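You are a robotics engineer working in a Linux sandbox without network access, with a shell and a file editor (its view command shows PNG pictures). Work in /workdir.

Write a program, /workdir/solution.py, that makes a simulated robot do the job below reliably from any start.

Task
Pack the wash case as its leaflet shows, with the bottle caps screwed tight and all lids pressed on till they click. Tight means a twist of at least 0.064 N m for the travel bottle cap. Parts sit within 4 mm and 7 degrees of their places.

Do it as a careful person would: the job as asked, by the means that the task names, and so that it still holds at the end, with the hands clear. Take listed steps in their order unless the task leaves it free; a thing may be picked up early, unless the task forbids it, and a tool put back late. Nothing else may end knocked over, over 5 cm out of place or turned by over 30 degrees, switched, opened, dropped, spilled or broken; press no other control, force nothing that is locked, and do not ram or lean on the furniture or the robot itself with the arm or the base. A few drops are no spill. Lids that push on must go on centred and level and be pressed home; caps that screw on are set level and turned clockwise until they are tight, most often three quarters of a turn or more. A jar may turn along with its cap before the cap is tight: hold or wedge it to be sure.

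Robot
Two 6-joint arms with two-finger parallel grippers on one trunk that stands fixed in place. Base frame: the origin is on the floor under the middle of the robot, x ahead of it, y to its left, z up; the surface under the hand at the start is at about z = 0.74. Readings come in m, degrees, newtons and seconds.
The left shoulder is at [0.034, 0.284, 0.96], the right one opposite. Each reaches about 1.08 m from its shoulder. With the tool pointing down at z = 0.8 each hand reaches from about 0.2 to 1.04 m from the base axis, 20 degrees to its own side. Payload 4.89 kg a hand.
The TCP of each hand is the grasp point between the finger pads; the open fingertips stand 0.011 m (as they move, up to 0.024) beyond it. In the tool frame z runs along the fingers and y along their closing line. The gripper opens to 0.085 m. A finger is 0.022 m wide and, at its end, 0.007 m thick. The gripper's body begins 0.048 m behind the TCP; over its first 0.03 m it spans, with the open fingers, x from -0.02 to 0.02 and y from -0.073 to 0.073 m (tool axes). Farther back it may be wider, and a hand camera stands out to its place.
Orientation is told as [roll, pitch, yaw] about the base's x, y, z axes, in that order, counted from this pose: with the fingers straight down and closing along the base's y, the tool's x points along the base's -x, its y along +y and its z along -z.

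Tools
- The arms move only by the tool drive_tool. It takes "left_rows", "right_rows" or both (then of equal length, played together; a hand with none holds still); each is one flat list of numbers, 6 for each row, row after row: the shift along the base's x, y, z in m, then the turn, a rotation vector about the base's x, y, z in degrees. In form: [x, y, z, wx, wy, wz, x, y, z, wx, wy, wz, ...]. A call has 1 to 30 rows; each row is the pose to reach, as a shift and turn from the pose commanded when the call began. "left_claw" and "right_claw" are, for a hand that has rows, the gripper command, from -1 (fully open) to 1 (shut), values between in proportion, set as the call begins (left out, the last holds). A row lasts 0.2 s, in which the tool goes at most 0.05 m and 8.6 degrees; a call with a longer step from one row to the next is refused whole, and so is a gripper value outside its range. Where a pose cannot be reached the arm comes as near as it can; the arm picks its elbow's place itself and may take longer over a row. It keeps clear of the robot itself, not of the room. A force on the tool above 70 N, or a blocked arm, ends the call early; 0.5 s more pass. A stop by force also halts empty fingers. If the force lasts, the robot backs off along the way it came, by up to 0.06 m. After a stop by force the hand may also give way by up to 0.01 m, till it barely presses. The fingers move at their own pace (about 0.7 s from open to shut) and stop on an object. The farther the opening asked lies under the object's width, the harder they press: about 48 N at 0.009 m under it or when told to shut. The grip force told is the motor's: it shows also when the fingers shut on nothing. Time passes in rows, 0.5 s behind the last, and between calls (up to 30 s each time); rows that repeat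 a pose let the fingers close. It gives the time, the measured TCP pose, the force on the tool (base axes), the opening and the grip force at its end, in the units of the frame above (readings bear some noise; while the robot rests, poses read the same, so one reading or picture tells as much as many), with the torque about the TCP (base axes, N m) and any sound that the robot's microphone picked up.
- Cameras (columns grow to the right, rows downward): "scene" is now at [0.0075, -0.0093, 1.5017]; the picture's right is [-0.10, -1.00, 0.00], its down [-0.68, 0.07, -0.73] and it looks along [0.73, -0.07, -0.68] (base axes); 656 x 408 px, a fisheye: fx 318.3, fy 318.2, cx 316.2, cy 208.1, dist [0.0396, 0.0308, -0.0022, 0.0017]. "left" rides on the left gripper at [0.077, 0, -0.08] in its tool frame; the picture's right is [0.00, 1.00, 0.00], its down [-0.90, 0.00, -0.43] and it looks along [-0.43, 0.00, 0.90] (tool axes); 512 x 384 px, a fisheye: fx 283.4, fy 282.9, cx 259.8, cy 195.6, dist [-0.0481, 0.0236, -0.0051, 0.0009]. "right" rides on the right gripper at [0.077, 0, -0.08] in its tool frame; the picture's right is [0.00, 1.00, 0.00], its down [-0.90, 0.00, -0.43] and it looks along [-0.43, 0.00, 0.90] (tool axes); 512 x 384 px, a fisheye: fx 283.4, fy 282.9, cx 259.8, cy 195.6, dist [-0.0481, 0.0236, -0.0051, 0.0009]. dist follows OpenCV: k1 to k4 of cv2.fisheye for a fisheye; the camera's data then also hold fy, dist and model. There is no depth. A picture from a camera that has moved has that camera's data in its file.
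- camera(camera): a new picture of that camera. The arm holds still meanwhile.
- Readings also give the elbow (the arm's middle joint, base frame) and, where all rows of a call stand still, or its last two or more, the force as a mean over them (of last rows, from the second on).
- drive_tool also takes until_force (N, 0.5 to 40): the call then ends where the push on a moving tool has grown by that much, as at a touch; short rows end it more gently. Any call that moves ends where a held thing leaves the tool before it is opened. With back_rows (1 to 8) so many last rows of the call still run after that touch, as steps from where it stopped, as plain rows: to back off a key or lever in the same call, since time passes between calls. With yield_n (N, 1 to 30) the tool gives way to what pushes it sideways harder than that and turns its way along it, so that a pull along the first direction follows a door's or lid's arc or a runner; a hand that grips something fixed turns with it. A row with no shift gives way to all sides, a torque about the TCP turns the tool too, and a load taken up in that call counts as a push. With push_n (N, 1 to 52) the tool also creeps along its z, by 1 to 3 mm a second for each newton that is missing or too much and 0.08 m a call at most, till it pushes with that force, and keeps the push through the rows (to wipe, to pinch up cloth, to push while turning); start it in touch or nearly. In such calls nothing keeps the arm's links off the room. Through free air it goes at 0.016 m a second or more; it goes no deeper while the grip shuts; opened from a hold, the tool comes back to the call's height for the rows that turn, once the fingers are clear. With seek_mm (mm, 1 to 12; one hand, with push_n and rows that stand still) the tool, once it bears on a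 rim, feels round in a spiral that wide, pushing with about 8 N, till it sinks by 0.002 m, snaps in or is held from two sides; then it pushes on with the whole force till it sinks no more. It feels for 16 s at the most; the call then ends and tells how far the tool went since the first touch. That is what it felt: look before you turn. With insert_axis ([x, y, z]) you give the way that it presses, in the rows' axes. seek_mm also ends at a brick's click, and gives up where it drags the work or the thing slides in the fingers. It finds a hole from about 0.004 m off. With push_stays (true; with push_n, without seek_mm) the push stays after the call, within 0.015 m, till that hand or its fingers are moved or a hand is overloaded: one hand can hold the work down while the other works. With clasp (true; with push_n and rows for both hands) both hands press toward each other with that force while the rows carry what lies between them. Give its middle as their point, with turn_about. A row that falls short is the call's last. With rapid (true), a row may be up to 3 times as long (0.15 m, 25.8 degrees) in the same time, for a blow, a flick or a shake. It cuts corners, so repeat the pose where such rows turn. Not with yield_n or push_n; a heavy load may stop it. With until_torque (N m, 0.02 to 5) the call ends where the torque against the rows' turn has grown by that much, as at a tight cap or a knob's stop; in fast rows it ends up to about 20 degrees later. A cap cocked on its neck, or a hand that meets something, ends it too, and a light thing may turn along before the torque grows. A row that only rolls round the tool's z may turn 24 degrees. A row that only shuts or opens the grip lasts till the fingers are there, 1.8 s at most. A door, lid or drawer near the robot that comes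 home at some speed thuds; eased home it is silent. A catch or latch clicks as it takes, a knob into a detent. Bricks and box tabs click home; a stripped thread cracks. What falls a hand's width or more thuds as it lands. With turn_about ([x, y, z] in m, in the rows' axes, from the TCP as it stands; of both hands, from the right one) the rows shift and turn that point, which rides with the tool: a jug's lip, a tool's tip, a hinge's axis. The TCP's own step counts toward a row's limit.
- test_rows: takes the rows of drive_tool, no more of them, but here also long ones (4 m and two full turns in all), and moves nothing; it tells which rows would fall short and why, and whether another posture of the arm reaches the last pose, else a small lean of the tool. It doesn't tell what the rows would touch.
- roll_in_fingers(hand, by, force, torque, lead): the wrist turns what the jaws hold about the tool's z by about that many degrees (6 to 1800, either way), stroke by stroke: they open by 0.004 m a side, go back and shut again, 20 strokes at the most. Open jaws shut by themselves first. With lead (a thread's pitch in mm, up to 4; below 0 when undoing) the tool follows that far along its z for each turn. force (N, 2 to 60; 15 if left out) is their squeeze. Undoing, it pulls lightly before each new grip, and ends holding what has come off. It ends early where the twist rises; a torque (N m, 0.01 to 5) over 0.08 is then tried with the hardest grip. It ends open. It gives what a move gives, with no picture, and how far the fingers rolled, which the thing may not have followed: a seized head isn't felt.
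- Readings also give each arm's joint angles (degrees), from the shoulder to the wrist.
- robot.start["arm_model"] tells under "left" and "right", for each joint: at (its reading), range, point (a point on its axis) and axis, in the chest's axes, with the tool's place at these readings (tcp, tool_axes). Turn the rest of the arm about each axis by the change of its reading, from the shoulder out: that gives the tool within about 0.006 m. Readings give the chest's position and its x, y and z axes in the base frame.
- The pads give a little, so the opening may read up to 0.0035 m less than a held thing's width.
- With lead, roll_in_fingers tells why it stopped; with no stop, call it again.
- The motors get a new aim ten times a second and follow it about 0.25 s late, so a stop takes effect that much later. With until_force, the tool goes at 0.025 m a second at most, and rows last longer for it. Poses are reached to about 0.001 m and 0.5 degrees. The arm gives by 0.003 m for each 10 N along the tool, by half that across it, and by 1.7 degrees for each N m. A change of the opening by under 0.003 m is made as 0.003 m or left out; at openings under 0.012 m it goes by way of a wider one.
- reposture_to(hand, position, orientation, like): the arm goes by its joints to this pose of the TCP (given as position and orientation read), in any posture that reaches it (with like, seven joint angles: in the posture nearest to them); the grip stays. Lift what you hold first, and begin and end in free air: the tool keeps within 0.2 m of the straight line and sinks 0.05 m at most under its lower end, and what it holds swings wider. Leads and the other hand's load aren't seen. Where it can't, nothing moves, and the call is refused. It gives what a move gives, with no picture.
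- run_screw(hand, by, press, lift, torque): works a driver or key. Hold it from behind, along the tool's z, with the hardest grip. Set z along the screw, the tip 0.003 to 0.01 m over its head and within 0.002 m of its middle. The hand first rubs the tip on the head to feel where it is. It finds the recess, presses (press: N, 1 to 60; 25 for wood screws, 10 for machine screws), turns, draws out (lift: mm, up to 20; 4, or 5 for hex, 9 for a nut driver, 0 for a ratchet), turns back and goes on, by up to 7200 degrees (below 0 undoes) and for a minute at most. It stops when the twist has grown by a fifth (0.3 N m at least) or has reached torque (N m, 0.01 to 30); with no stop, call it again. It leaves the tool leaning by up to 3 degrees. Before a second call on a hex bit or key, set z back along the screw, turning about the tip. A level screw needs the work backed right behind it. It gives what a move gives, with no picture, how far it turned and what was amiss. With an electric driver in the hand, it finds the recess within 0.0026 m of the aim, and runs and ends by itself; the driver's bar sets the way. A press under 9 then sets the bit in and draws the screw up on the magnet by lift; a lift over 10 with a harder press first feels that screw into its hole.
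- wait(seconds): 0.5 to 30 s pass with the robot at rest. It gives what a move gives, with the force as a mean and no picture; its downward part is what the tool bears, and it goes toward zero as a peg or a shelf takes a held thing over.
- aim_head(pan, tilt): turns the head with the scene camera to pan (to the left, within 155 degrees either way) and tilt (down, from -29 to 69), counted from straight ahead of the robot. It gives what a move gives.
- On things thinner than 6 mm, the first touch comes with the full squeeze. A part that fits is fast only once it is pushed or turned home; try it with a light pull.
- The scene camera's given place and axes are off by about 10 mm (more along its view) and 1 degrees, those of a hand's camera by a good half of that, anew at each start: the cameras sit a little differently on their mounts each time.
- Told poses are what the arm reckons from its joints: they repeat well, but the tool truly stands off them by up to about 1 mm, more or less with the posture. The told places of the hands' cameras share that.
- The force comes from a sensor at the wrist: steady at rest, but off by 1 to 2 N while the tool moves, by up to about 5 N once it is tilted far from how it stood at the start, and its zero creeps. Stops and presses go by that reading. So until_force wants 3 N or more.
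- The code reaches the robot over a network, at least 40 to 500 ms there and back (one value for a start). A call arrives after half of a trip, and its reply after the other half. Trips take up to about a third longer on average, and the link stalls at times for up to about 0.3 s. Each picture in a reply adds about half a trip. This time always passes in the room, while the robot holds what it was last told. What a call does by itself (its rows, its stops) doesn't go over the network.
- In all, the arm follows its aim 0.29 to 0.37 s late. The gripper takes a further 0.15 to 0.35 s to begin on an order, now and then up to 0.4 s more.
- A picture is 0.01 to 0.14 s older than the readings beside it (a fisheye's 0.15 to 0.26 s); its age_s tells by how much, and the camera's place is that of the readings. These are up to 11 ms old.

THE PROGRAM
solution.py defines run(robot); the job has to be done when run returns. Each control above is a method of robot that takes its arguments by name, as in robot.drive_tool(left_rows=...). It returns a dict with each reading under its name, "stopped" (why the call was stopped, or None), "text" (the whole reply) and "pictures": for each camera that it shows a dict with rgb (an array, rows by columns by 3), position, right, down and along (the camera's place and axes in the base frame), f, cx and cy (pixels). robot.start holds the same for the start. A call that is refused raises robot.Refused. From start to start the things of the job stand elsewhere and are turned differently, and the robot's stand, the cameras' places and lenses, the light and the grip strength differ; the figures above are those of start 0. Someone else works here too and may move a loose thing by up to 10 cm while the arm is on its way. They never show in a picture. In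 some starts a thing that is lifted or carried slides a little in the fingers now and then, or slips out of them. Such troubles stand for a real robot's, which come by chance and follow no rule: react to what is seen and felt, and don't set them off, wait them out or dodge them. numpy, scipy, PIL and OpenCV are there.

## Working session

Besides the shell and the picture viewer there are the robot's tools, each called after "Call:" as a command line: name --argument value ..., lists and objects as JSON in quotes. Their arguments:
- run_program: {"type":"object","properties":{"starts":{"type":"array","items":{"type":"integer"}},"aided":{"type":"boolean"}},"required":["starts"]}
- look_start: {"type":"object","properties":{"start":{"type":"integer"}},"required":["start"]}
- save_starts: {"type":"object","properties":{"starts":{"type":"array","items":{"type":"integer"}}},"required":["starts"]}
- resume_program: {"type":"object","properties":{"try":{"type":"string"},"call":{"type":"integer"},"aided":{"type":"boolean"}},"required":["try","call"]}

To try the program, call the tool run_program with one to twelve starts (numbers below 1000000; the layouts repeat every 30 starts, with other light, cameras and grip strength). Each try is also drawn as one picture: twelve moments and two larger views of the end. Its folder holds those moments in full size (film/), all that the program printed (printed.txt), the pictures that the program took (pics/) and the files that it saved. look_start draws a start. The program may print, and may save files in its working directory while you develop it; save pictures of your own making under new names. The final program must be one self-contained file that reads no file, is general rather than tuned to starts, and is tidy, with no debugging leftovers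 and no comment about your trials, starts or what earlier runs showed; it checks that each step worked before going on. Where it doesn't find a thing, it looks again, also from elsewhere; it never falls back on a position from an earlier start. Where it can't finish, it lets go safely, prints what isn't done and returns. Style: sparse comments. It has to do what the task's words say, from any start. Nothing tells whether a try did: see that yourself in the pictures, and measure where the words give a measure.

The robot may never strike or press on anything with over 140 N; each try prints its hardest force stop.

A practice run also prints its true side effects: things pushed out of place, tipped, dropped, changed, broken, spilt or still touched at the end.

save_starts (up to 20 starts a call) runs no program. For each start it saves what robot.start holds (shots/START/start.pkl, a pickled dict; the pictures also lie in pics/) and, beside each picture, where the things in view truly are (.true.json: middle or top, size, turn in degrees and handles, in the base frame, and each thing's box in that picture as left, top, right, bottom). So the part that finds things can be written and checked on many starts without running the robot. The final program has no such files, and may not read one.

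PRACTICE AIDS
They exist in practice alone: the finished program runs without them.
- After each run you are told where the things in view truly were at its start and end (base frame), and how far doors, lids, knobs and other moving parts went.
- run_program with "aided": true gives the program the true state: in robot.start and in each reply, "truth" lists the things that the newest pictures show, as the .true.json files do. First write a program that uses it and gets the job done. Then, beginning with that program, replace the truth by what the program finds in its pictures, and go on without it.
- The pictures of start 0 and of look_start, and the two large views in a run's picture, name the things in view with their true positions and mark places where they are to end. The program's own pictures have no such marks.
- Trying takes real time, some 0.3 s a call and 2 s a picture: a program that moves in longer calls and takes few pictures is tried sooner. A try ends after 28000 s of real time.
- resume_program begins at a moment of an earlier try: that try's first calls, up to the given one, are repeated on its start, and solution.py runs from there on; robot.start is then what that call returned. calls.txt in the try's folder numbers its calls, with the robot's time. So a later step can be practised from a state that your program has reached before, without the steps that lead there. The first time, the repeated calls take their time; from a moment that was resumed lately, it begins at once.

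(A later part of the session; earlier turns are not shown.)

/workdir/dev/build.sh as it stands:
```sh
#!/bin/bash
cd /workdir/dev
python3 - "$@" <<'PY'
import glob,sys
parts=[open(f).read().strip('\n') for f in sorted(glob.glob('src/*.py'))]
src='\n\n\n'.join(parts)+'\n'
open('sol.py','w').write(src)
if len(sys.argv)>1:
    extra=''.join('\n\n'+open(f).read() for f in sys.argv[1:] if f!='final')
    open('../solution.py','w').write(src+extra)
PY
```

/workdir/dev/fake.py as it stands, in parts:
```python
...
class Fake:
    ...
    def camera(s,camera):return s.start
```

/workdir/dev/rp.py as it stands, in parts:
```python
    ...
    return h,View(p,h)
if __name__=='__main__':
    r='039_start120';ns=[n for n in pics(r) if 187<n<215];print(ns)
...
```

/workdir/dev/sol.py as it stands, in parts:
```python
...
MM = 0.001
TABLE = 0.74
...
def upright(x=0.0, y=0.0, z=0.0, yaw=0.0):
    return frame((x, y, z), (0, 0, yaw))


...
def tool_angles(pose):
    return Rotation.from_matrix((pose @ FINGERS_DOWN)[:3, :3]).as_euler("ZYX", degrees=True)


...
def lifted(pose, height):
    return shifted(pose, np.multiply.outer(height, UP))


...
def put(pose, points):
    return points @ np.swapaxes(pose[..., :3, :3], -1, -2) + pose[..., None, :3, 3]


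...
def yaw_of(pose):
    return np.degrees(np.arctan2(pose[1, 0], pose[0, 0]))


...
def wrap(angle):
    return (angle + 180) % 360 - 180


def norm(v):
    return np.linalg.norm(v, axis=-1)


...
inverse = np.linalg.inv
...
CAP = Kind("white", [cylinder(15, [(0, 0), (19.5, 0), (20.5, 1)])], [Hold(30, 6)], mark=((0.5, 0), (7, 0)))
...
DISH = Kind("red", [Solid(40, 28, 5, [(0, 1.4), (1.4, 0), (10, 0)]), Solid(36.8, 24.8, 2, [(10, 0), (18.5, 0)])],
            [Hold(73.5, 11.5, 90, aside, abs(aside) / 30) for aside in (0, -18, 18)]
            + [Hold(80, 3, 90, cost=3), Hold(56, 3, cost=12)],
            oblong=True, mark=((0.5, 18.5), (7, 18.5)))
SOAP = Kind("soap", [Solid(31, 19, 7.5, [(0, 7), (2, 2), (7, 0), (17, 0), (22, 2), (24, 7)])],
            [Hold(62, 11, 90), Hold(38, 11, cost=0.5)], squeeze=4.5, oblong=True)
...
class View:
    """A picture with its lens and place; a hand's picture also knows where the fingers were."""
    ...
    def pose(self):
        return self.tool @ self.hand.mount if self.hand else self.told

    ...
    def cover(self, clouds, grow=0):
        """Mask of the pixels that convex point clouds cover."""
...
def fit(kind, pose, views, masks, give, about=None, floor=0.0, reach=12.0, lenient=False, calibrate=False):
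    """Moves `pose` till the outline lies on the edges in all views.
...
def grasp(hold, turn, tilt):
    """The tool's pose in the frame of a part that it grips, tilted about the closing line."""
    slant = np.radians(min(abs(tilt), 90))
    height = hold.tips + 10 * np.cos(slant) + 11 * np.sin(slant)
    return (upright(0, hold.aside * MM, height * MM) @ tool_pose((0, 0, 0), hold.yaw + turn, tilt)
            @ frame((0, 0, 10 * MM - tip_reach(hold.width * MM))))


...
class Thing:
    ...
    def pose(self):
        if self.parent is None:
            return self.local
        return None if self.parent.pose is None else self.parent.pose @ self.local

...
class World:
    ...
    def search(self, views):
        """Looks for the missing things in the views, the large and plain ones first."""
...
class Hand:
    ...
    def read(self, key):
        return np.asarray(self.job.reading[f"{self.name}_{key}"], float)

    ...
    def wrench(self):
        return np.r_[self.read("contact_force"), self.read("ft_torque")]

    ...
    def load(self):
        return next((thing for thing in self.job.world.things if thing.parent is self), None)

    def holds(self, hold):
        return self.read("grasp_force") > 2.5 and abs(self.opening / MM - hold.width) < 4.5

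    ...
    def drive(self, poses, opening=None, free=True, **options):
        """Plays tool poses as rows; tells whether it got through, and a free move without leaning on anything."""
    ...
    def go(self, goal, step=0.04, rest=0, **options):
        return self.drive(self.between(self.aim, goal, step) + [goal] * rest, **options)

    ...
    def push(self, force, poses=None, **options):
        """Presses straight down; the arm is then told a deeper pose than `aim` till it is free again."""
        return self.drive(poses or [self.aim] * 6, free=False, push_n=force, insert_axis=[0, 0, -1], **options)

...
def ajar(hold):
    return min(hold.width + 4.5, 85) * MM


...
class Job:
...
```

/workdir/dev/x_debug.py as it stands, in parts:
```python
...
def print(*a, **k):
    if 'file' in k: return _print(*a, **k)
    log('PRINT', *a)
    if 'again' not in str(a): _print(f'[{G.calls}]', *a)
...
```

View /workdir/pics/m.png

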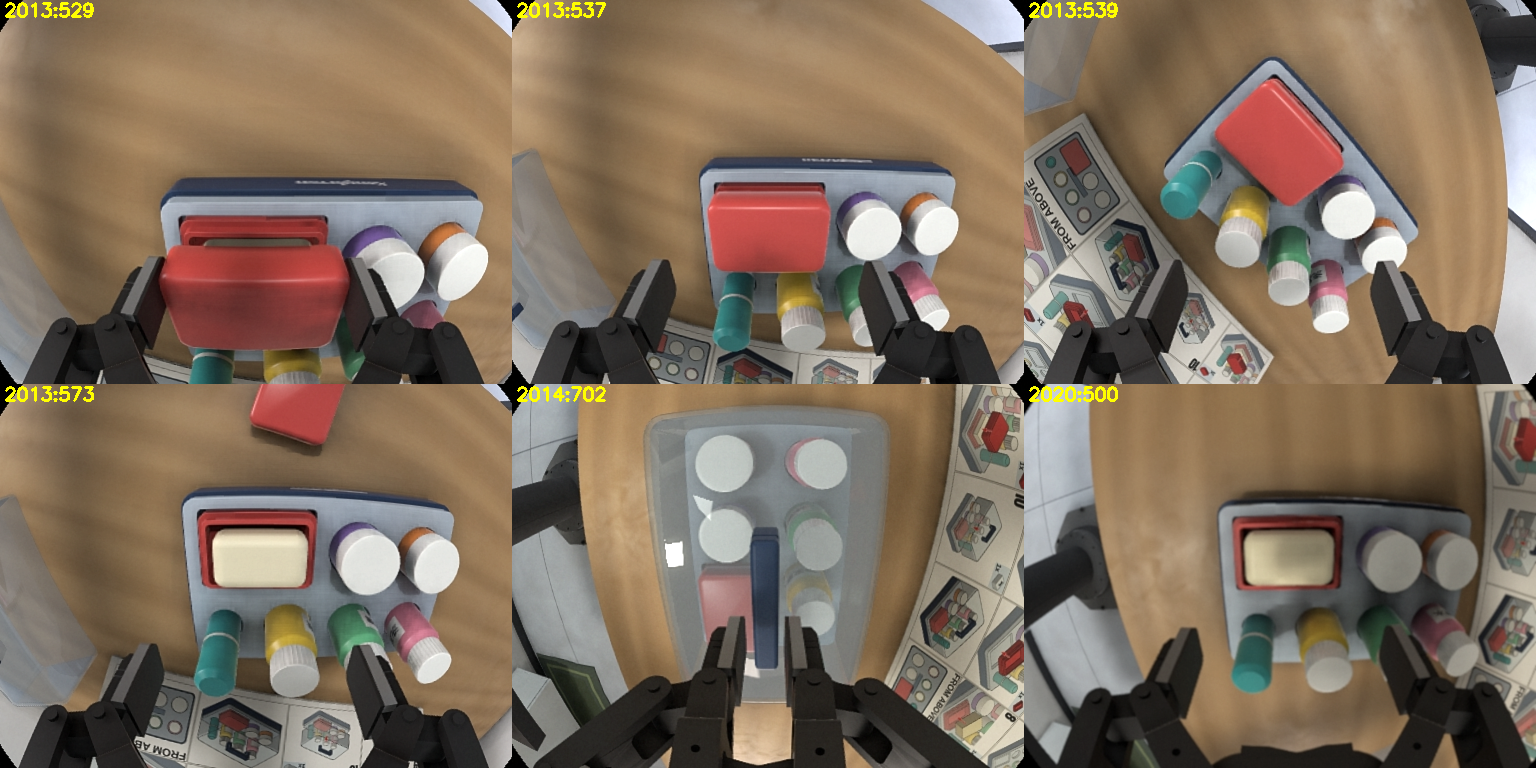

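```bash
cd /workdir/dev; cat > t27.py <<'EOF'
# soap against its dish, from a saved picture of an unaided try
import sys,json,glob
from sol import *
def check(run,n,dish,yaw):
    f=glob.glob(f'/workdir/runs/{run}/pics/{n:03d}_*.png')[0]
    pic=json.load(open(f[:-4]+'.json'));pic['rgb']=cv2.imread(f)[...,::-1].copy()
    v=View(pic);none=np.zeros(v.labels.shape,np.uint8)
    d=upright(*dish,TABLE+.026,yaw);s=lifted(d,.005)
    g=np.array([8,8,0,0,0,5.])
    s=fit(SOAP,s,[v],[none],g,floor=TABLE+.036,reach=14)
    d=fit(DISH,d,[v],[v.cover([put(s.pose,SOAP.points)],2)],g,floor=TABLE+.0345,reach=14)
    r=inverse(d.pose)@s.pose
    print(run,n,'soap off mm',np.round(r[:2,3]*1e3,1),'yaw',round(yaw_of(r),1),'shares',round(s.share,2),round(d.share,2))
if __name__=='__main__':
    a=sys.argv[1:];check(a[0],int(a[1]),(float(a[2]),float(a[3])),float(a[4]))
EOF
python3 t27.py 041_start2013 573 .799 -.088 107; python3 t27.py 041_start2020 500 .809 .121 -4
```

```text
041_start2013 573 soap off mm [ 2.  -2.6] yaw 0.1 shares 0.82 0.78
041_start2020 500 soap off mm [1.6 2.3] yaw -5.2 shares 0.45 0.3
```

Call:
run_program --starts '[2022,2023,2024,2025,2026,2027,2028,2029,2030]'

```text
start 2022: the program ran to its end; ended at 1243 s after 500 calls; force stops 0; side effects: none; picture: runs/042_start2022/film.png
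truly, at the start (base frame, m): wash case middle [0.786, 0.002, 0.757], turned -86.0 degrees; shampoo bottle middle [0.876, 0.156, 0.781], turned -78.0 degrees; shower gel bottle middle [0.962, 0.282, 0.781], turned -88.0 degrees; conditioner bottle middle [0.789, 0.265, 0.781], turned -142.0 degrees; day cream pot middle [0.875, 0.358, 0.754], turned 73.0 degrees; night cream pot middle [0.608, 0.271, 0.754], turned 124.0 degrees; toothbrush tube middle [0.693, 0.249, 0.789], turned -130.0 degrees; travel soap dish middle [0.647, -0.017, 0.749], turned -11.0 degrees; guest soap middle [0.67, -0.185, 0.752], turned -151.0 degrees; travel bottle cap middle [0.92, -0.15, 0.75], turned 133.0 degrees; travel bottle cap middle [0.626, 0.186, 0.75], turned -84.0 degrees; travel bottle cap middle [0.654, 0.466, 0.75], turned 79.0 degrees; cream pot lid middle [0.642, 0.351, 0.748], turned -43.0 degrees; cream pot lid middle [0.609, 0.105, 0.748], turned 63.0 degrees; soap dish lid middle [0.705, -0.288, 0.751], turned 116.0 degrees; wash case lid middle [0.95, -0.368, 0.797], turned -47.0 degrees
truly, at the end (base frame, m): wash case middle [0.783, 0.002, 0.757], turned -86.0 degrees; shampoo bottle middle [0.811, 0.077, 0.789], turned -167.0 degrees; shower gel bottle middle [0.814, 0.026, 0.789], turned -156.0 degrees; conditioner bottle middle [0.818, -0.026, 0.789], turned 133.0 degrees; day cream pot middle [0.748, 0.073, 0.779], turned 9.0 degrees; night cream pot middle [0.752, 0.019, 0.779], turned 166.0 degrees; toothbrush tube middle [0.821, -0.075, 0.794], turned -147.0 degrees; travel soap dish middle [0.756, -0.054, 0.775], turned -86.0 degrees; guest soap middle [0.756, -0.055, 0.783], turned -86.0 degrees; travel bottle cap middle [0.814, 0.026, 0.828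], turned -85.0 degrees; travel bottle cap middle [0.818, -0.026, 0.828], turned 51.0 degrees; travel bottle cap middle [0.811, 0.077, 0.828], turned -112.0 degrees; cream pot lid middle [0.748, 0.073, 0.795], turned -109.0 degrees; cream pot lid middle [0.752, 0.019, 0.795], turned -3.0 degrees; soap dish lid middle [0.756, -0.054, 0.789], turned 94.0 degrees; wash case lid middle [0.783, 0.002, 0.821], turned 94.0 degrees
The wash case is packed and shut.

start 2023: the program ran to its end; ended at 1004 s after 466 calls; force stops 0; side effects: none; picture: runs/042_start2023/film.png
truly, at the start (base frame, m): wash case middle [0.782, -0.05, 0.757], turned -90.0 degrees; shampoo bottle middle [0.818, 0.297, 0.781], turned -170.0 degrees; shower gel bottle middle [0.817, 0.111, 0.781], turned -81.0 degrees; conditioner bottle middle [0.897, 0.312, 0.781], turned -149.0 degrees; day cream pot middle [0.844, 0.192, 0.754], turned -3.0 degrees; night cream pot middle [0.762, 0.217, 0.754], turned -18.0 degrees; toothbrush tube middle [0.73, 0.096, 0.789], turned -179.0 degrees; travel soap dish middle [0.63, 0.091, 0.749], turned 77.0 degrees; guest soap middle [0.65, -0.005, 0.752], turned 29.0 degrees; travel bottle cap middle [0.916, -0.14, 0.75], turned -102.0 degrees; travel bottle cap middle [0.614, 0.397, 0.75], turned 44.0 degrees; travel bottle cap middle [0.815, 0.426, 0.75], turned 30.0 degrees; cream pot lid middle [0.902, 0.126, 0.748], turned -79.0 degrees; cream pot lid middle [0.729, 0.299, 0.748], turned -142.0 degrees; soap dish lid middle [0.681, -0.401, 0.751], turned -155.0 degrees; wash case lid middle [0.868, -0.371, 0.797], turned -3.0 degrees
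truly, at the end (base frame, m): wash case middle [0.783, -0.05, 0.757], turned -91.0 degrees; shampoo bottle middle [0.817, 0.024, 0.789], turned 134.0 degrees; shower gel bottle middle [0.816, -0.027, 0.789], turned -33.0 degrees; conditioner bottle middle [0.816, -0.08, 0.789], turned 1.0 degrees; day cream pot middle [0.753, 0.025, 0.779], turned -43.0 degrees; night cream pot middle [0.752, -0.031, 0.779], turned 22.0 degrees; toothbrush tube middle [0.815, -0.13, 0.794], turned 90.0 degrees; travel soap dish middle [0.751, -0.103, 0.775], turned 89.0 degrees; guest soap middle [0.751, -0.103, 0.783], turned 89.0 degrees; travel bottle cap middle [0.816, -0.08, 0.828], turned 23.0 degrees; travel bottle cap middle [0.817, 0.024, 0.828], turned 13.0 degrees; cream pot lid middle [0.753, 0.025, 0.795], turned 140.0 degrees; cream pot lid middle [0.752, -0.031, 0.795], turned -3.0 degrees; soap dish lid middle [0.751, -0.103, 0.789], turned 89.0 degrees; wash case lid middle [0.783, -0.05, 0.821], turned -90.0 degrees
The wash case is packed and shut.

start 2024: the program ran to its end; ended at 1338 s after 541 calls; force stops 0; side effects: none; picture: runs/042_start2024/film.png
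truly, at the start (base frame, m): wash case middle [0.887, 0.064, 0.757], turned -88.0 degrees; shampoo bottle middle [0.9, 0.318, 0.781], turned 18.0 degrees; shower gel bottle middle [0.869, 0.246, 0.781], turned -4.0 degrees; conditioner bottle middle [0.727, 0.46, 0.781], turned 8.0 degrees; day cream pot middle [0.757, 0.321, 0.754], turned -13.0 degrees; night cream pot middle [0.784, 0.572, 0.754], turned -93.0 degrees; toothbrush tube middle [0.705, 0.244, 0.789], turned 89.0 degrees; travel soap dish middle [0.756, -0.057, 0.749], turned -74.0 degrees; guest soap middle [0.775, -0.175, 0.752], turned -122.0 degrees; travel bottle cap middle [0.943, 0.566, 0.75], turned 54.0 degrees; travel bottle cap middle [0.89, 0.383, 0.75], turned 91.0 degrees; travel bottle cap middle [0.909, 0.473, 0.75], turned -133.0 degrees; cream pot lid middle [0.734, 0.185, 0.748], turned -151.0 degrees; cream pot lid middle [1.089, 0.435, 0.748], turned 132.0 degrees; soap dish lid middle [0.742, -0.287, 0.751], turned 116.0 degrees; wash case lid middle [0.95, -0.3, 0.797], turned 117.0 degrees
truly, at the end (base frame, m): wash case middle [0.889, 0.062, 0.757], turned -89.0 degrees; shampoo bottle middle [0.92, 0.136, 0.789], turned 149.0 degrees; shower gel bottle middle [0.921, 0.084, 0.789], turned 110.0 degrees; conditioner bottle middle [0.923, 0.032, 0.789], turned -167.0 degrees; day cream pot middle [0.856, 0.135, 0.779], turned -51.0 degrees; night cream pot middle [0.858, 0.08, 0.779], turned -132.0 degrees; toothbrush tube middle [0.923, -0.017, 0.794], turned 50.0 degrees; travel soap dish middle [0.86, 0.008, 0.775], turned -89.0 degrees; travel bottle cap middle [0.923, 0.032, 0.829], turned 123.0 degrees; travel bottle cap middle [0.921, 0.084, 0.828], turned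 36.0 degrees; travel bottle cap middle [0.92, 0.136, 0.828], turned -129.0 degrees; cream pot lid middle [0.856, 0.135, 0.795], turned 60.0 degrees; cream pot lid middle [0.858, 0.08, 0.795], turned -156.0 degrees; soap dish lid middle [0.86, 0.008, 0.789], turned 91.0 degrees; wash case lid middle [0.889, 0.062, 0.821], turned -89.0 degrees
the shower gel bottle's cap has moved; trying again
the conditioner bottle's cap binds before it is down; trying again
The wash case is packed and shut.

start 2025: the program ran to its end; ended at 1188 s after 511 calls; force stops 0; side effects: none; picture: runs/042_start2025/film.png
truly, at the start (base frame, m): wash case middle [0.852, -0.046, 0.757], turned -92.0 degrees; shampoo bottle middle [0.606, 0.209, 0.781], turned 92.0 degrees; shower gel bottle middle [0.719, 0.228, 0.781], turned -180.0 degrees; conditioner bottle middle [0.687, 0.516, 0.781], turned 121.0 degrees; day cream pot middle [0.821, 0.445, 0.754], turned 65.0 degrees; night cream pot middle [0.839, 0.169, 0.754], turned 12.0 degrees; toothbrush tube middle [0.675, 0.413, 0.789], turned 29.0 degrees; travel soap dish middle [0.655, -0.114, 0.749], turned 1.0 degrees; guest soap middle [0.71, -0.013, 0.752], turned -117.0 degrees; travel bottle cap middle [0.906, 0.143, 0.75], turned 174.0 degrees; travel bottle cap middle [0.607, 0.416, 0.75], turned -125.0 degrees; travel bottle cap middle [0.779, 0.112, 0.75], turned -9.0 degrees; cream pot lid middle [0.631, 0.029, 0.748], turned -163.0 degrees; cream pot lid middle [0.661, 0.101, 0.748], turned -31.0 degrees; soap dish lid middle [0.653, -0.218, 0.751], turned 161.0 degrees; wash case lid middle [0.963, -0.312, 0.797], turned -52.0 degrees
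truly, at the end (base frame, m): wash case middle [0.851, -0.048, 0.757], turned -93.0 degrees; shampoo bottle middle [0.888, 0.025, 0.789], turned -154.0 degrees; shower gel bottle middle [0.885, -0.027, 0.789], turned -67.0 degrees; conditioner bottle middle [0.882, -0.08, 0.789], turned -67.0 degrees; day cream pot middle [0.825, 0.029, 0.779], turned -25.0 degrees; night cream pot middle [0.82, -0.027, 0.779], turned 51.0 degrees; toothbrush tube middle [0.878, -0.128, 0.794], turned -145.0 degrees; travel soap dish middle [0.816, -0.099, 0.775], turned 87.0 degrees; guest soap middle [0.815, -0.098, 0.783], turned -94.0 degrees; travel bottle cap middle [0.888, 0.025, 0.828], turned -3.0 degrees; travel bottle cap middle [0.882, -0.08, 0.828], turned -73.0 degrees; travel bottle cap middle [0.885, -0.027, 0.828], turned -74.0 degrees; cream pot lid middle [0.82, -0.027, 0.795], turned -127.0 degrees; cream pot lid middle [0.825, 0.029, 0.795], turned -65.0 degrees; soap dish lid middle [0.816, -0.099, 0.789], turned -93.0 degrees; wash case lid middle [0.851, -0.048, 0.821], turned 87.0 degrees
the day cream pot has moved; trying again
The wash case is packed and shut.

start 2026: the program ran to its end; ended at 1116 s after 502 calls; force stops 0; side effects: none; picture: runs/042_start2026/film.png
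truly, at the start (base frame, m): wash case middle [0.794, 0.017, 0.757], turned -92.0 degrees; shampoo bottle middle [0.919, 0.196, 0.781], turned 73.0 degrees; shower gel bottle middle [0.929, 0.332, 0.781], turned -138.0 degrees; conditioner bottle middle [0.718, 0.272, 0.781], turned -14.0 degrees; day cream pot middle [0.823, 0.379, 0.754], turned 14.0 degrees; night cream pot middle [0.787, 0.188, 0.754], turned -174.0 degrees; toothbrush tube middle [0.674, 0.144, 0.789], turned -44.0 degrees; travel soap dish middle [0.726, -0.225, 0.749], turned 153.0 degrees; guest soap middle [0.778, -0.347, 0.752], turned 53.0 degrees; travel bottle cap middle [0.912, -0.031, 0.75], turned -70.0 degrees; travel bottle cap middle [0.956, 0.072, 0.75], turned -133.0 degrees; travel bottle cap middle [0.905, 0.407, 0.75], turned -58.0 degrees; cream pot lid middle [0.676, -0.021, 0.748], turned -68.0 degrees; cream pot lid middle [0.838, 0.301, 0.748], turned 14.0 degrees; soap dish lid middle [0.72, -0.436, 0.751], turned 2.0 degrees; wash case lid middle [0.917, -0.395, 0.797], turned -97.0 degrees
truly, at the end (base frame, m): wash case middle [0.796, 0.017, 0.757], turned -92.0 degrees; shampoo bottle middle [0.831, 0.09, 0.789], turned -20.0 degrees; shower gel bottle middle [0.829, 0.039, 0.789], turned 150.0 degrees; conditioner bottle middle [0.828, -0.014, 0.789], turned 115.0 degrees; day cream pot middle [0.767, 0.093, 0.779], turned 83.0 degrees; night cream pot middle [0.765, 0.038, 0.779], turned 134.0 degrees; toothbrush tube middle [0.825, -0.063, 0.794], turned 75.0 degrees; travel soap dish middle [0.764, -0.035, 0.775], turned -92.0 degrees; guest soap middle [0.765, -0.034, 0.783], turned 87.0 degrees; travel bottle cap middle [0.829, 0.039, 0.828], turned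 148.0 degrees; travel bottle cap middle [0.828, -0.014, 0.828], turned 26.0 degrees; travel bottle cap middle [0.831, 0.09, 0.828], turned 38.0 degrees; cream pot lid middle [0.765, 0.038, 0.795], turned -30.0 degrees; cream pot lid middle [0.767, 0.093, 0.795], turned -128.0 degrees; soap dish lid middle [0.764, -0.035, 0.789], turned -92.0 degrees; wash case lid middle [0.796, 0.017, 0.821], turned 88.0 degrees
the soap dish lid has moved; trying again
the wash case has moved; trying again
the wash case lid slipped out of the fingers; trying again
The wash case is packed and shut.

start 2027: the program ran to its end; ended at 1224 s after 505 calls; force stops 0; side effects: none; picture: runs/042_start2027/film.png
truly, at the start (base frame, m): wash case middle [0.887, -0.078, 0.757], turned 89.0 degrees; shampoo bottle middle [0.9, 0.325, 0.781], turned 120.0 degrees; shower gel bottle middle [1.013, 0.357, 0.781], turned -100.0 degrees; conditioner bottle middle [0.868, 0.251, 0.781], turned -156.0 degrees; day cream pot middle [0.789, 0.422, 0.754], turned -153.0 degrees; night cream pot middle [0.733, -0.053, 0.754], turned 155.0 degrees; toothbrush tube middle [0.751, 0.108, 0.789], turned -161.0 degrees; travel soap dish middle [0.76, -0.21, 0.749], turned -80.0 degrees; guest soap middle [0.679, -0.194, 0.752], turned -65.0 degrees; travel bottle cap middle [1.055, 0.285, 0.75], turned 39.0 degrees; travel bottle cap middle [0.721, 0.041, 0.75], turned 179.0 degrees; travel bottle cap middle [0.684, 0.372, 0.75], turned -54.0 degrees; cream pot lid middle [0.873, 0.144, 0.748], turned 21.0 degrees; cream pot lid middle [0.751, 0.178, 0.748], turned 46.0 degrees; soap dish lid middle [0.782, -0.376, 0.751], turned 73.0 degrees; wash case lid middle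 [0.948, -0.427, 0.797], turned -106.0 degrees
truly, at the end (base frame, m): wash case middle [0.887, -0.077, 0.757], turned 89.0 degrees; shampoo bottle middle [0.854, -0.151, 0.789], turned 0.0 degrees; shower gel bottle middle [0.856, -0.098, 0.789], turned 139.0 degrees; conditioner bottle middle [0.857, -0.046, 0.789], turned -37.0 degrees; day cream pot middle [0.917, -0.152, 0.779], turned -5.0 degrees; night cream pot middle [0.918, -0.097, 0.779], turned -168.0 degrees; toothbrush tube middle [0.857, 0.003, 0.794], turned 166.0 degrees; travel bottle cap middle [0.854, -0.151, 0.828], turned 129.0 degrees; travel bottle cap middle [0.857, -0.046, 0.828], turned -59.0 degrees; cream pot lid middle [0.917, -0.152, 0.795], turned -70.0 degrees; cream pot lid middle [0.918, -0.097, 0.795], turned 22.0 degrees; soap dish lid middle [0.919, -0.024, 0.789], turned 88.0 degrees; wash case lid middle [0.887, -0.077, 0.821], turned -91.0 degrees
the day cream pot is to be gripped anew; trying again
The wash case is packed and shut.

start 2028: the program ran to its end; ended at 1086 s after 516 calls; force stops 0; side effects: none; picture: runs/042_start2028/film.png
truly, at the start (base frame, m): wash case middle [0.782, 0.0, 0.757], turned -90.0 degrees; shampoo bottle middle [0.99, 0.293, 0.781], turned -64.0 degrees; shower gel bottle middle [0.823, 0.239, 0.781], turned -61.0 degrees; conditioner bottle middle [0.863, 0.308, 0.781], turned -98.0 degrees; day cream pot middle [0.891, 0.194, 0.754], turned 114.0 degrees; night cream pot middle [0.896, 0.071, 0.754], turned 105.0 degrees; toothbrush tube middle [0.691, 0.385, 0.789], turned -138.0 degrees; travel soap dish middle [0.645, -0.014, 0.749], turned -31.0 degrees; guest soap middle [0.647,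 -0.447, 0.752], turned 161.0 degrees; travel bottle cap middle [0.948, 0.393, 0.75], turned -75.0 degrees; travel bottle cap middle [0.66, 0.096, 0.75], turned 152.0 degrees; travel bottle cap middle [0.668, 0.304, 0.75], turned -168.0 degrees; cream pot lid middle [0.661, 0.182, 0.748], turned 174.0 degrees; cream pot lid middle [0.759, 0.368, 0.748], turned 27.0 degrees; soap dish lid middle [0.769, -0.204, 0.751], turned 76.0 degrees; wash case lid middle [0.865, -0.359, 0.797], turned 9.0 degrees
truly, at the end (base frame, m): wash case middle [0.782, 0.001, 0.757], turned -91.0 degrees; shampoo bottle middle [0.816, 0.075, 0.789], turned -23.0 degrees; shower gel bottle middle [0.815, 0.022, 0.789], turned -153.0 degrees; conditioner bottle middle [0.814, -0.03, 0.789], turned -3.0 degrees; day cream pot middle [0.754, 0.075, 0.779], turned 63.0 degrees; night cream pot middle [0.752, 0.021, 0.779], turned 124.0 degrees; toothbrush tube middle [0.812, -0.078, 0.794], turned 21.0 degrees; travel soap dish middle [0.749, -0.052, 0.775], turned -91.0 degrees; travel bottle cap middle [0.815, 0.022, 0.828], turned -107.0 degrees; travel bottle cap middle [0.814, -0.03, 0.828], turned -83.0 degrees; travel bottle cap middle [0.816, 0.075, 0.828], turned 33.0 degrees; cream pot lid middle [0.752, 0.021, 0.795], turned -9.0 degrees; cream pot lid middle [0.754, 0.075, 0.795], turned 156.0 degrees; soap dish lid middle [0.749, -0.052, 0.789], turned 89.0 degrees; wash case lid middle [0.782, 0.001, 0.821], turned -91.0 degrees
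the night cream pot's lid has moved; trying again
The wash case is packed and shut.

start 2029: the program ran to its end; ended at 1268 s after 497 calls; force stops 0; side effects: none; picture: runs/042_start2029/film.png
truly, at the start (base frame, m): wash case middle [0.717, 0.069, 0.757], turned -52.0 degrees; shampoo bottle middle [0.819, 0.427, 0.781], turned 60.0 degrees; shower gel bottle middle [0.885, 0.076, 0.781], turned -88.0 degrees; conditioner bottle middle [0.709, 0.486, 0.781], turned 60.0 degrees; day cream pot middle [0.633, 0.478, 0.754], turned -138.0 degrees; night cream pot middle [0.615, 0.303, 0.754], turned -51.0 degrees; toothbrush tube middle [0.622, 0.376, 0.789], turned 10.0 degrees; travel soap dish middle [0.661, -0.171, 0.749], turned -81.0 degrees; guest soap middle [0.732, -0.342, 0.752], turned -17.0 degrees; travel bottle cap middle [0.724, 0.385, 0.75], turned 75.0 degrees; travel bottle cap middle [1.01, 0.45, 0.75], turned -66.0 degrees; travel bottle cap middle [0.939, 0.377, 0.75], turned -1.0 degrees; cream pot lid middle [0.72, 0.259, 0.748], turned -109.0 degrees; cream pot lid middle [0.834, 0.269, 0.748], turned 148.0 degrees; soap dish lid middle [0.631, -0.329, 0.751], turned 158.0 degrees; wash case lid middle [0.857, -0.19, 0.797], turned 91.0 degrees
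truly, at the end (base frame, m): wash case middle [0.718, 0.07, 0.757], turned -52.0 degrees; shampoo bottle middle [0.699, 0.147, 0.789], turned 11.0 degrees; shower gel bottle middle [0.731, 0.107, 0.789], turned -105.0 degrees; conditioner bottle middle [0.763, 0.065, 0.789], turned 57.0 degrees; day cream pot middle [0.649, 0.109, 0.779], turned 168.0 degrees; night cream pot middle [0.682, 0.066, 0.779], turned -83.0 degrees; toothbrush tube middle [0.793, 0.026, 0.794], turned -42.0 degrees; travel soap dish middle [0.727, 0.008, 0.775], turned -52.0 degrees; travel bottle cap middle [0.763, 0.065, 0.828], turned 143.0 degrees; travel bottle cap middle [0.699, 0.147, 0.828], turned -15.0 degrees; travel bottle cap middle [0.731, 0.107, 0.828], turned -67.0 degrees; cream pot lid middle [0.682, 0.066, 0.795], turned -43.0 degrees; cream pot lid middle [0.649, 0.109, 0.795], turned 86.0 degrees; soap dish lid middle [0.727, 0.008, 0.789], turned -52.0 degrees; wash case lid middle [0.718, 0.07, 0.821], turned -52.0 degrees
the soap dish is not in its place; trying again
The wash case is packed and shut.

start 2030: the program ran to its end; ended at 1151 s after 478 calls; force stops 0; side effects: none; picture: runs/042_start2030/film.png
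truly, at the start (base frame, m): wash case middle [0.809, -0.031, 0.757], turned -179.0 degrees; shampoo bottle middle [0.901, 0.105, 0.781], turned 41.0 degrees; shower gel bottle middle [1.084, 0.382, 0.781], turned -116.0 degrees; conditioner bottle middle [0.853, 0.454, 0.781], turned 147.0 degrees; day cream pot middle [0.792, 0.569, 0.754], turned -132.0 degrees; night cream pot middle [0.952, 0.388, 0.754], turned -93.0 degrees; toothbrush tube middle [0.663, 0.347, 0.789], turned -81.0 degrees; travel soap dish middle [0.627, -0.061, 0.749], turned -125.0 degrees; guest soap middle [0.636, -0.184, 0.752], turned 158.0 degrees; travel bottle cap middle [0.846, 0.267, 0.75], turned 39.0 degrees; travel bottle cap middle [0.762, 0.363, 0.75], turned -46.0 degrees; travel bottle cap middle [0.727, 0.188, 0.75], turned -33.0 degrees; cream pot lid middle [0.619, 0.232, 0.748], turned -14.0 degrees; cream pot lid middle [0.648, 0.105, 0.748], turned -92.0 degrees; soap dish lid middle [0.727, -0.328, 0.751], turned 72.0 degrees; wash case lid middle [0.913, -0.258, 0.797], turned -114.0 degrees
truly, at the end (base frame, m): wash case middle [0.81, -0.031, 0.757], turned -179.0 degrees; shampoo bottle middle [0.885, -0.062, 0.789], turned 40.0 degrees; shower gel bottle middle [0.833, -0.063, 0.789], turned 165.0 degrees; conditioner bottle middle [0.781, -0.064, 0.789], turned 51.0 degrees; day cream pot middle [0.883, 0.001, 0.779], turned 49.0 degrees; night cream pot middle [0.829, 0.001, 0.779], turned 127.0 degrees; toothbrush tube middle [0.732, -0.065, 0.794], turned 120.0 degrees; travel soap dish middle [0.756, 0.0, 0.775], turned -179.0 degrees; guest soap middle [0.757, 0.001, 0.783], turned -179.0 degrees; travel bottle cap middle [0.885, -0.062, 0.828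], turned -50.0 degrees; travel bottle cap middle [0.781, -0.064, 0.828], turned 97.0 degrees; travel bottle cap middle [0.833, -0.063, 0.828], turned 7.0 degrees; cream pot lid middle [0.829, 0.001, 0.795], turned -103.0 degrees; cream pot lid middle [0.883, 0.001, 0.795], turned 29.0 degrees; soap dish lid middle [0.756, 0.0, 0.789], turned 1.0 degrees; wash case lid middle [0.81, -0.031, 0.821], turned -179.0 degrees
The wash case is packed and shut.
```

```bash
cd /workdir/runs/042_start2024; python3 - <<'EOF'
import json,glob
for f in sorted(glob.glob('pics/*.json')):
    n=int(f[5:8])
    if 205<n<345:
        j=json.load(open(f));print(f[5:-5],[round(x,3) for x in j['position']],end=' | ')
EOF
echo; grep camera calls.txt | awk '$1>185 && $1<320 {printf "%s@%s ", $1,$2}'
```

```text
209_left [0.948, 0.039, 0.987] | 212_left [0.848, 0.023, 0.954] | 255_left [0.927, 0.003, 0.997] | 258_left [0.943, 0.598, 0.996] | 261_left [0.943, 0.597, 0.902] | 264_left [0.942, 0.598, 0.876] | 267_left [0.942, 0.598, 0.876] | 270_left [0.934, 0.004, 0.985] | 278_left [0.933, 0.004, 0.998] | 281_left [0.834, -0.02, 0.945] | 300_left [0.921, 0.181, 0.995] | 302_left [0.794, 0.09, 1.002] | 304_left [0.825, 0.077, 1.025] | 307_left [0.811, -0.065, 0.995] | 309_left [0.834, -0.02, 0.946] | 337_right [0.95, 0.021, 0.994] | 339_right [0.705, 0.289, 0.993] | 342_right [0.706, 0.288, 0.976] | 
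212@543.5 215@552.8 218@560.3 221@564.9 223@568.0 226@581.8 234@597.5 236@603.9 254@650.7 256@655.5 258@658.6 260@663.7 262@667.8 288@748.4 290@753.2 293@757.3 296@762.9 298@765.9 301@775.7 309@794.0 312@806.7 314@811.0 317@818.0 
```

```bash
cd /workdir/dev; awk '$1>=232 && $1<=290 {printf "%s@%s%s ", $1,$2,($4=="camera"?"C":"")}' ../runs/042_start2024/calls.txt; python3 - <<'EOF'
import cv2,glob,numpy as np
sel=[278,281,300,302,307,309]
ims=[]
for a in sel:
    f=glob.glob(f'/workdir/runs/042_start2024/pics/{a:03d}_*.png')[0];im=np.uint8(np.clip(cv2.imread(f)*1.3,0,255));cv2.putText(im,f'{a}',(4,16),0,.6,(0,255,255),2);ims.append(im)
cv2.imwrite('/workdir/pics/m.png',np.vstack([np.hstack(ims[:3]),np.hstack(ims[3:])]))
EOF
```

```text
232@595.0 233@597.0 234@597.5C 235@603.5 236@603.9C 237@607.3 238@610.0 239@612.2 240@614.8 241@617.1 242@620.5 243@622.7 244@625.2 245@629.2 246@630.9 247@633.5 248@635.8 249@639.5 250@641.8 251@644.2 252@645.7 253@650.2 254@650.7C 255@655.2 256@655.5C 257@658.2 258@658.6C 259@663.3 260@663.7C 261@667.4 262@667.8C 263@671.1 264@673.5 265@675.8 266@678.5 267@680.8 268@684.3 269@686.5 270@689.0 271@693.0 272@694.7 273@697.1 274@699.4 275@706.9 276@709.1 277@711.6 278@715.6 279@717.3 280@719.9 281@722.1 282@726.8 283@729.1 284@731.5 285@734.5 286@740.2 287@748.0 288@748.4C 289@752.8 290@753.2C 
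```

View /workdir/pics/m.png

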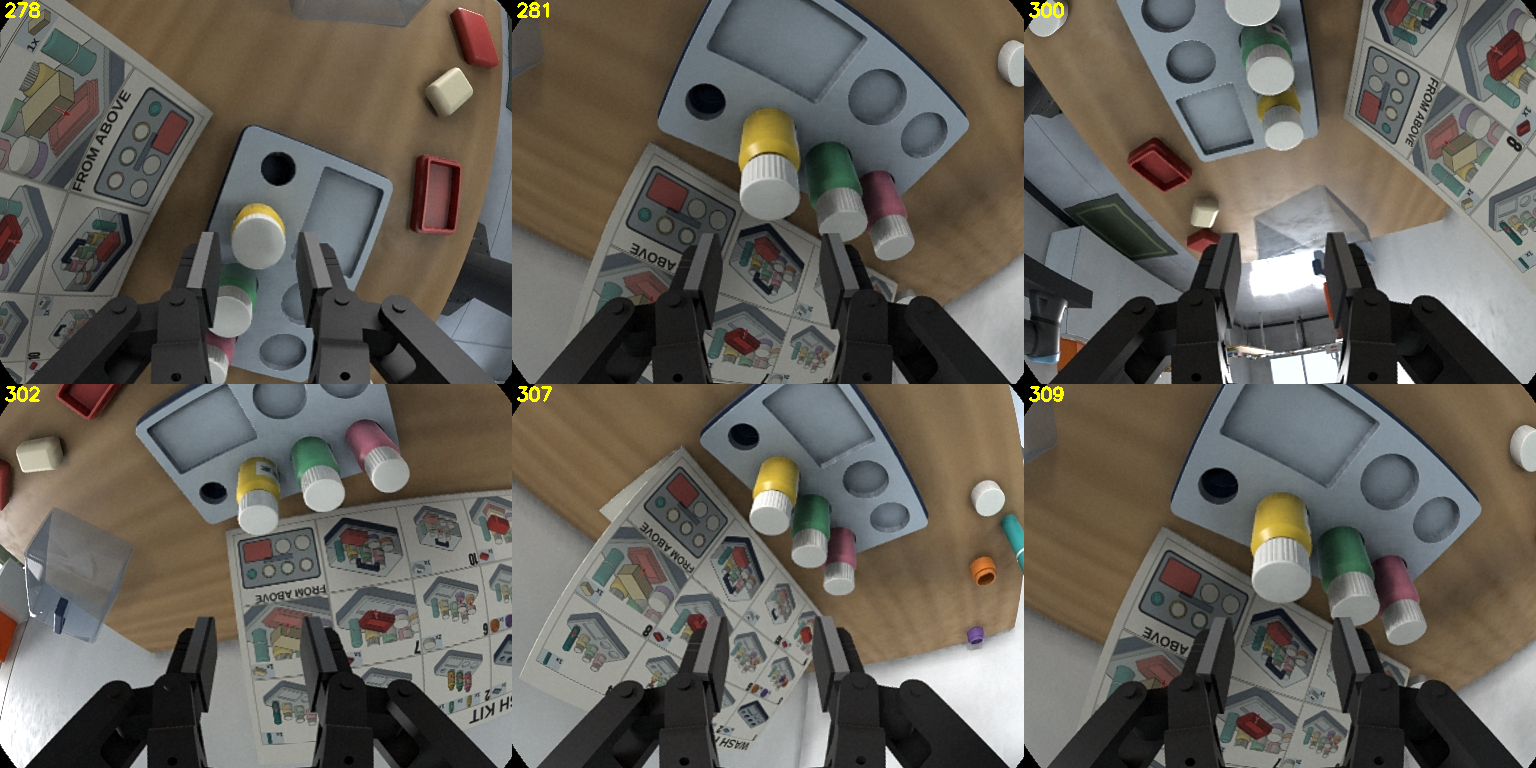

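```bash
cd /workdir; cp solution.py dev/final_v1.py; cat > solution.py <<'EOF'
def run(robot):
    for u in robot.camera(camera="left")["truth"]:
        if u["name"] in ("conditioner bottle", "travel bottle cap"):
            print({k: v for k, v in u.items() if k not in ("box", "size")})
EOF
```

```text
(no output)
```

Call:
resume_program --try "042_start2024" --call 236 --aided true

```text
start 2024: the program ran to its end; ended at 605 s after 1 calls; force stops 0; side effects: none; picture: runs/043_start2024/film.png
truly, at the start (base frame, m): wash case middle [0.887, 0.064, 0.757], turned -88.0 degrees; shampoo bottle middle [0.9, 0.318, 0.781], turned 18.0 degrees; shower gel bottle middle [0.869, 0.246, 0.781], turned -4.0 degrees; conditioner bottle middle [0.727, 0.46, 0.781], turned 8.0 degrees; day cream pot middle [0.757, 0.321, 0.754], turned -13.0 degrees; night cream pot middle [0.784, 0.572, 0.754], turned -93.0 degrees; toothbrush tube middle [0.705, 0.244, 0.789], turned 89.0 degrees; travel soap dish middle [0.756, -0.057, 0.749], turned -74.0 degrees; guest soap middle [0.775, -0.175, 0.752], turned -122.0 degrees; travel bottle cap middle [0.943, 0.566, 0.75], turned 54.0 degrees; travel bottle cap middle [0.89, 0.383, 0.75], turned 91.0 degrees; travel bottle cap middle [0.909, 0.473, 0.75], turned -133.0 degrees; cream pot lid middle [0.734, 0.185, 0.748], turned -151.0 degrees; cream pot lid middle [1.089, 0.435, 0.748], turned 132.0 degrees; soap dish lid middle [0.742, -0.287, 0.751], turned 116.0 degrees; wash case lid middle [0.95, -0.3, 0.797], turned 117.0 degrees
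truly, at the end (base frame, m): wash case middle [0.888, 0.064, 0.757], turned -88.0 degrees; shampoo bottle middle [0.919, 0.138, 0.789], turned 150.0 degrees; shower gel bottle middle [0.921, 0.086, 0.789], turned 110.0 degrees; conditioner bottle middle [0.921, 0.034, 0.789], turned -170.0 degrees; day cream pot middle [0.757, 0.321, 0.754], turned -13.0 degrees; night cream pot middle [0.784, 0.572, 0.754], turned -93.0 degrees; toothbrush tube middle [0.705, 0.244, 0.789], turned 89.0 degrees; travel soap dish middle [0.756, -0.057, 0.749], turned -74.0 degrees; guest soap middle [0.775, -0.175, 0.752], turned -122.0 degrees; travel bottle cap middle [0.921, 0.034, 0.833], turned -104.0 degrees; travel bottle cap middle [0.921, 0.086, 0.828], turned 36.0 degrees; travel bottle cap middle [0.919, 0.138, 0.828], turned -128.0 degrees; cream pot lid middle [0.734, 0.185, 0.748], turned -151.0 degrees; cream pot lid middle [1.089, 0.435, 0.748], turned 132.0 degrees; soap dish lid middle [0.742, -0.287, 0.751], turned 116.0 degrees; wash case lid middle [0.95, -0.3, 0.797], turned 117.0 degrees
{'name': 'conditioner bottle', 'centre': [0.921, 0.034, 0.789], 'yaw': -170.0, 'tilt': 0, 'foot_top_z': [0.748, 0.831]}
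{'name': 'travel bottle cap', 'centre': [0.921, 0.034, 0.833], 'yaw': -104.0, 'tilt': 0, 'foot_top_z': [0.823, 0.843]}
{'name': 'travel bottle cap', 'centre': [0.921, 0.086, 0.828], 'yaw': 36.0, 'tilt': 0, 'foot_top_z': [0.818, 0.838]}
{'name': 'travel bottle cap', 'centre': [0.919, 0.138, 0.828], 'yaw': -128.0, 'tilt': 0, 'foot_top_z': [0.818, 0.838]}
```

Call:
resume_program --try "042_start2024" --call 288 --aided true

```text
start 2024: the program ran to its end; ended at 749 s after 1 calls; force stops 0; side effects: none; picture: runs/044_start2024/film.png
truly, at the start (base frame, m): wash case middle [0.887, 0.064, 0.757], turned -88.0 degrees; shampoo bottle middle [0.9, 0.318, 0.781], turned 18.0 degrees; shower gel bottle middle [0.869, 0.246, 0.781], turned -4.0 degrees; conditioner bottle middle [0.727, 0.46, 0.781], turned 8.0 degrees; day cream pot middle [0.757, 0.321, 0.754], turned -13.0 degrees; night cream pot middle [0.784, 0.572, 0.754], turned -93.0 degrees; toothbrush tube middle [0.705, 0.244, 0.789], turned 89.0 degrees; travel soap dish middle [0.756, -0.057, 0.749], turned -74.0 degrees; guest soap middle [0.775, -0.175, 0.752], turned -122.0 degrees; travel bottle cap middle [0.943, 0.566, 0.75], turned 54.0 degrees; travel bottle cap middle [0.89, 0.383, 0.75], turned 91.0 degrees; travel bottle cap middle [0.909, 0.473, 0.75], turned -133.0 degrees; cream pot lid middle [0.734, 0.185, 0.748], turned -151.0 degrees; cream pot lid middle [1.089, 0.435, 0.748], turned 132.0 degrees; soap dish lid middle [0.742, -0.287, 0.751], turned 116.0 degrees; wash case lid middle [0.95, -0.3, 0.797], turned 117.0 degrees
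truly, at the end (base frame, m): wash case middle [0.889, 0.064, 0.757], turned -88.0 degrees; shampoo bottle middle [0.919, 0.138, 0.789], turned 150.0 degrees; shower gel bottle middle [0.921, 0.086, 0.789], turned 110.0 degrees; conditioner bottle middle [0.923, 0.034, 0.789], turned -167.0 degrees; day cream pot middle [0.757, 0.321, 0.754], turned -13.0 degrees; night cream pot middle [0.784, 0.572, 0.754], turned -93.0 degrees; toothbrush tube middle [0.705, 0.244, 0.789], turned 89.0 degrees; travel soap dish middle [0.756, -0.057, 0.749], turned -74.0 degrees; guest soap middle [0.775, -0.175, 0.752], turned -122.0 degrees; travel bottle cap middle [0.923, 0.034, 0.829], turned 123.0 degrees; travel bottle cap middle [0.921, 0.086, 0.828], turned 36.0 degrees; travel bottle cap middle [0.919, 0.138, 0.828], turned -128.0 degrees; cream pot lid middle [0.734, 0.185, 0.748], turned -151.0 degrees; cream pot lid middle [1.089, 0.435, 0.748], turned 132.0 degrees; soap dish lid middle [0.742, -0.287, 0.751], turned 116.0 degrees; wash case lid middle [0.95, -0.3, 0.797], turned 117.0 degrees
{'name': 'conditioner bottle', 'centre': [0.923, 0.034, 0.789], 'yaw': -167.0, 'tilt': 0, 'foot_top_z': [0.748, 0.831]}
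{'name': 'travel bottle cap', 'centre': [0.923, 0.034, 0.829], 'yaw': 123.0, 'tilt': 0, 'foot_top_z': [0.819, 0.839]}
{'name': 'travel bottle cap', 'centre': [0.921, 0.086, 0.828], 'yaw': 36.0, 'tilt': 0, 'foot_top_z': [0.818, 0.838]}
{'name': 'travel bottle cap', 'centre': [0.919, 0.138, 0.828], 'yaw': -128.0, 'tilt': 0, 'foot_top_z': [0.818, 0.838]}
```

```bash
cd /workdir; cp dev/final_v1.py solution.py; cd dev; cat > t28.py <<'EOF'
import re,glob,sys,numpy as np
for f in sorted(glob.glob(f'/workdir/runs/{sys.argv[1]}*/log.txt')):
    L=open(f).read().split('\n');i=0;out=[]
    for k,l in enumerate(L):
        if '== screw' in l: out.append([])
        elif 'torque=' in l and out:
            num=lambda key:np.array(re.search(key+r' ?\[([^]]*)\]',l).group(1).replace(',',' ').split(),float)
            num0=lambda key:np.array(re.search(key+r' ?\[([^]]*)\]',L[k-1]).group(1).replace(',',' ').split(),float)
            o=num(' o');F=num(' F');T=num(' T');o0=num0(' o');T0=num0(' T')
            out[-1].append((abs(o[1]),(o0[2]-o[2]+10)%360-10,'stopped' in l,np.hypot(*F[:2]),T[2]-T0[2]))
    for s in out:
        if s and (s[0][0]>float(sys.argv[2]) or any(a[2] and b[1]>25 for a,b in zip(s,s[1:]))):
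            print(f.split('/')[-2],f'tilt {s[0][0]:.0f}',' '.join(f"{a[1]:.0f}{'S' if a[2] else ''}(F{a[3]:.0f},T{a[4]:.2f})" for a in s))
EOF
python3 t28.py '03[79]' 15; python3 t28.py 040 15
```

```text
037_start10 tilt 18 110(F1,T0.02) 110(F2,T0.04) 110(F1,T0.07) 110(F2,T0.02) 98S(F1,T0.04) 2S(F1,T-0.04)
037_start14 tilt 19 120(F1,T-0.06) 120(F2,T-0.05) 120(F3,T-0.02) 120(F4,T-0.02) 40S(F1,T0.04) 16S(F1,T-0.03)
039_start130 tilt 18 110(F5,T-0.02) 110(F5,T-0.01) 110(F3,T-0.06) 108S(F2,T-0.02) 98S(F1,T-0.07)
039_start134 tilt 18 120(F2,T0.05) 120(F1,T0.05) 120(F2,T0.05) 120(F2,T0.08) 61S(F1,T0.03) 10S(F1,T-0.04)
```

```bash
cd /workdir/dev; cat > x_probe.py <<'EOF'
def run(robot):
    robot.start = dict(robot.start, pictures={k: dict(position=[0,0,0],right=[1,0,0],down=[0,1,0],along=[0,0,1]) for k in ('left','right')})
    job = Job(robot); hand = job.hands[1]
    def truth():
        T = job.reading['truth']
        b = [u for u in T if u['name'] == 'conditioner bottle'][0]
        c = min((u for u in T if u['name'] == 'travel bottle cap'), key=lambda u: norm(np.subtract(u['centre'][:2], b['centre'][:2])))
        return b, c
    b0, c0 = truth(); st = dict(rel=c0['yaw'] - b0['yaw'], tot=0, b=b0['yaw'])
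    def show(tag):
        b, c = truth(); rel = c['yaw'] - b['yaw']; st['tot'] += (st['rel'] - rel + 30) % 360 - 30; st['rel'] = rel
        w = hand.wrench
        print(f"{tag} y{tool_angles(hand.pose)[0]:.0f} z{hand.pose[2,3]*1e3:.1f} F{w[0]:.0f},{w[1]:.0f},{w[2]:.0f} Tz{w[5]:.3f} cap{st['tot']:.0f} b{wrap(b['yaw']-st['b']):.0f}", 'STOP' if job.reading['stopped'] else '', job.sounds); job.sounds = ''
    hold = CAP.holds[0]
    yaw, pitch, _ = tool_angles(hand.pose); print('tilt', pitch)
    cap = upright(*c0['centre'][:2], 0.823); cap[:2, 3] = (hand.pose @ inverse(grasp(hold, yaw, round(pitch / 6) * 6)))[:2, 3]
    grip = grasp(hold, yaw, round(pitch / 6) * 6)
    hand.go(cap @ grip, 0.005, rest=2, until_force=7)
    def turning(by):
        held = inverse(cap) @ hand.aim
        return [cap @ upright(yaw=-angle) @ held for angle in np.linspace(0, by, int(abs(by) / 8) + 2)[1:]]
    span = 120
    for stroke in range(6):
        hand.grip(0.0, free=False)
        first, angle, n = hand.pose, 0, 0
        while angle < span - 15 and n < 4:
            hand.push(20); before = hand.wrench[5]
            ok = hand.push(20, turning(span - angle), until_torque=0.095); show(f's{stroke} from{before:.3f}')
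            angle = (10 - yaw_of(hand.pose @ inverse(first))) % 360 - 10
            if not ok:
                n += 1
                hand.push(20); before = hand.wrench[5]
                p = turning(3); hand.push(20, p + p[-1:] * 4); show(f'   static3 from{before:.3f}')
                angle = (10 - yaw_of(hand.pose @ inverse(first))) % 360 - 10
        hand.push(1)
        cap = lifted(cap, hand.pose[2, 3] - first[2, 3])
        hand.grip(ajar(hold) + 4 * MM)
        if n >= 4 and st['tot'] > 530: break
        hand.drive(turning(-angle)); hand.go(cap @ grip, rest=2)
EOF
./build.sh x_probe.py
```

```text
(no output)
```

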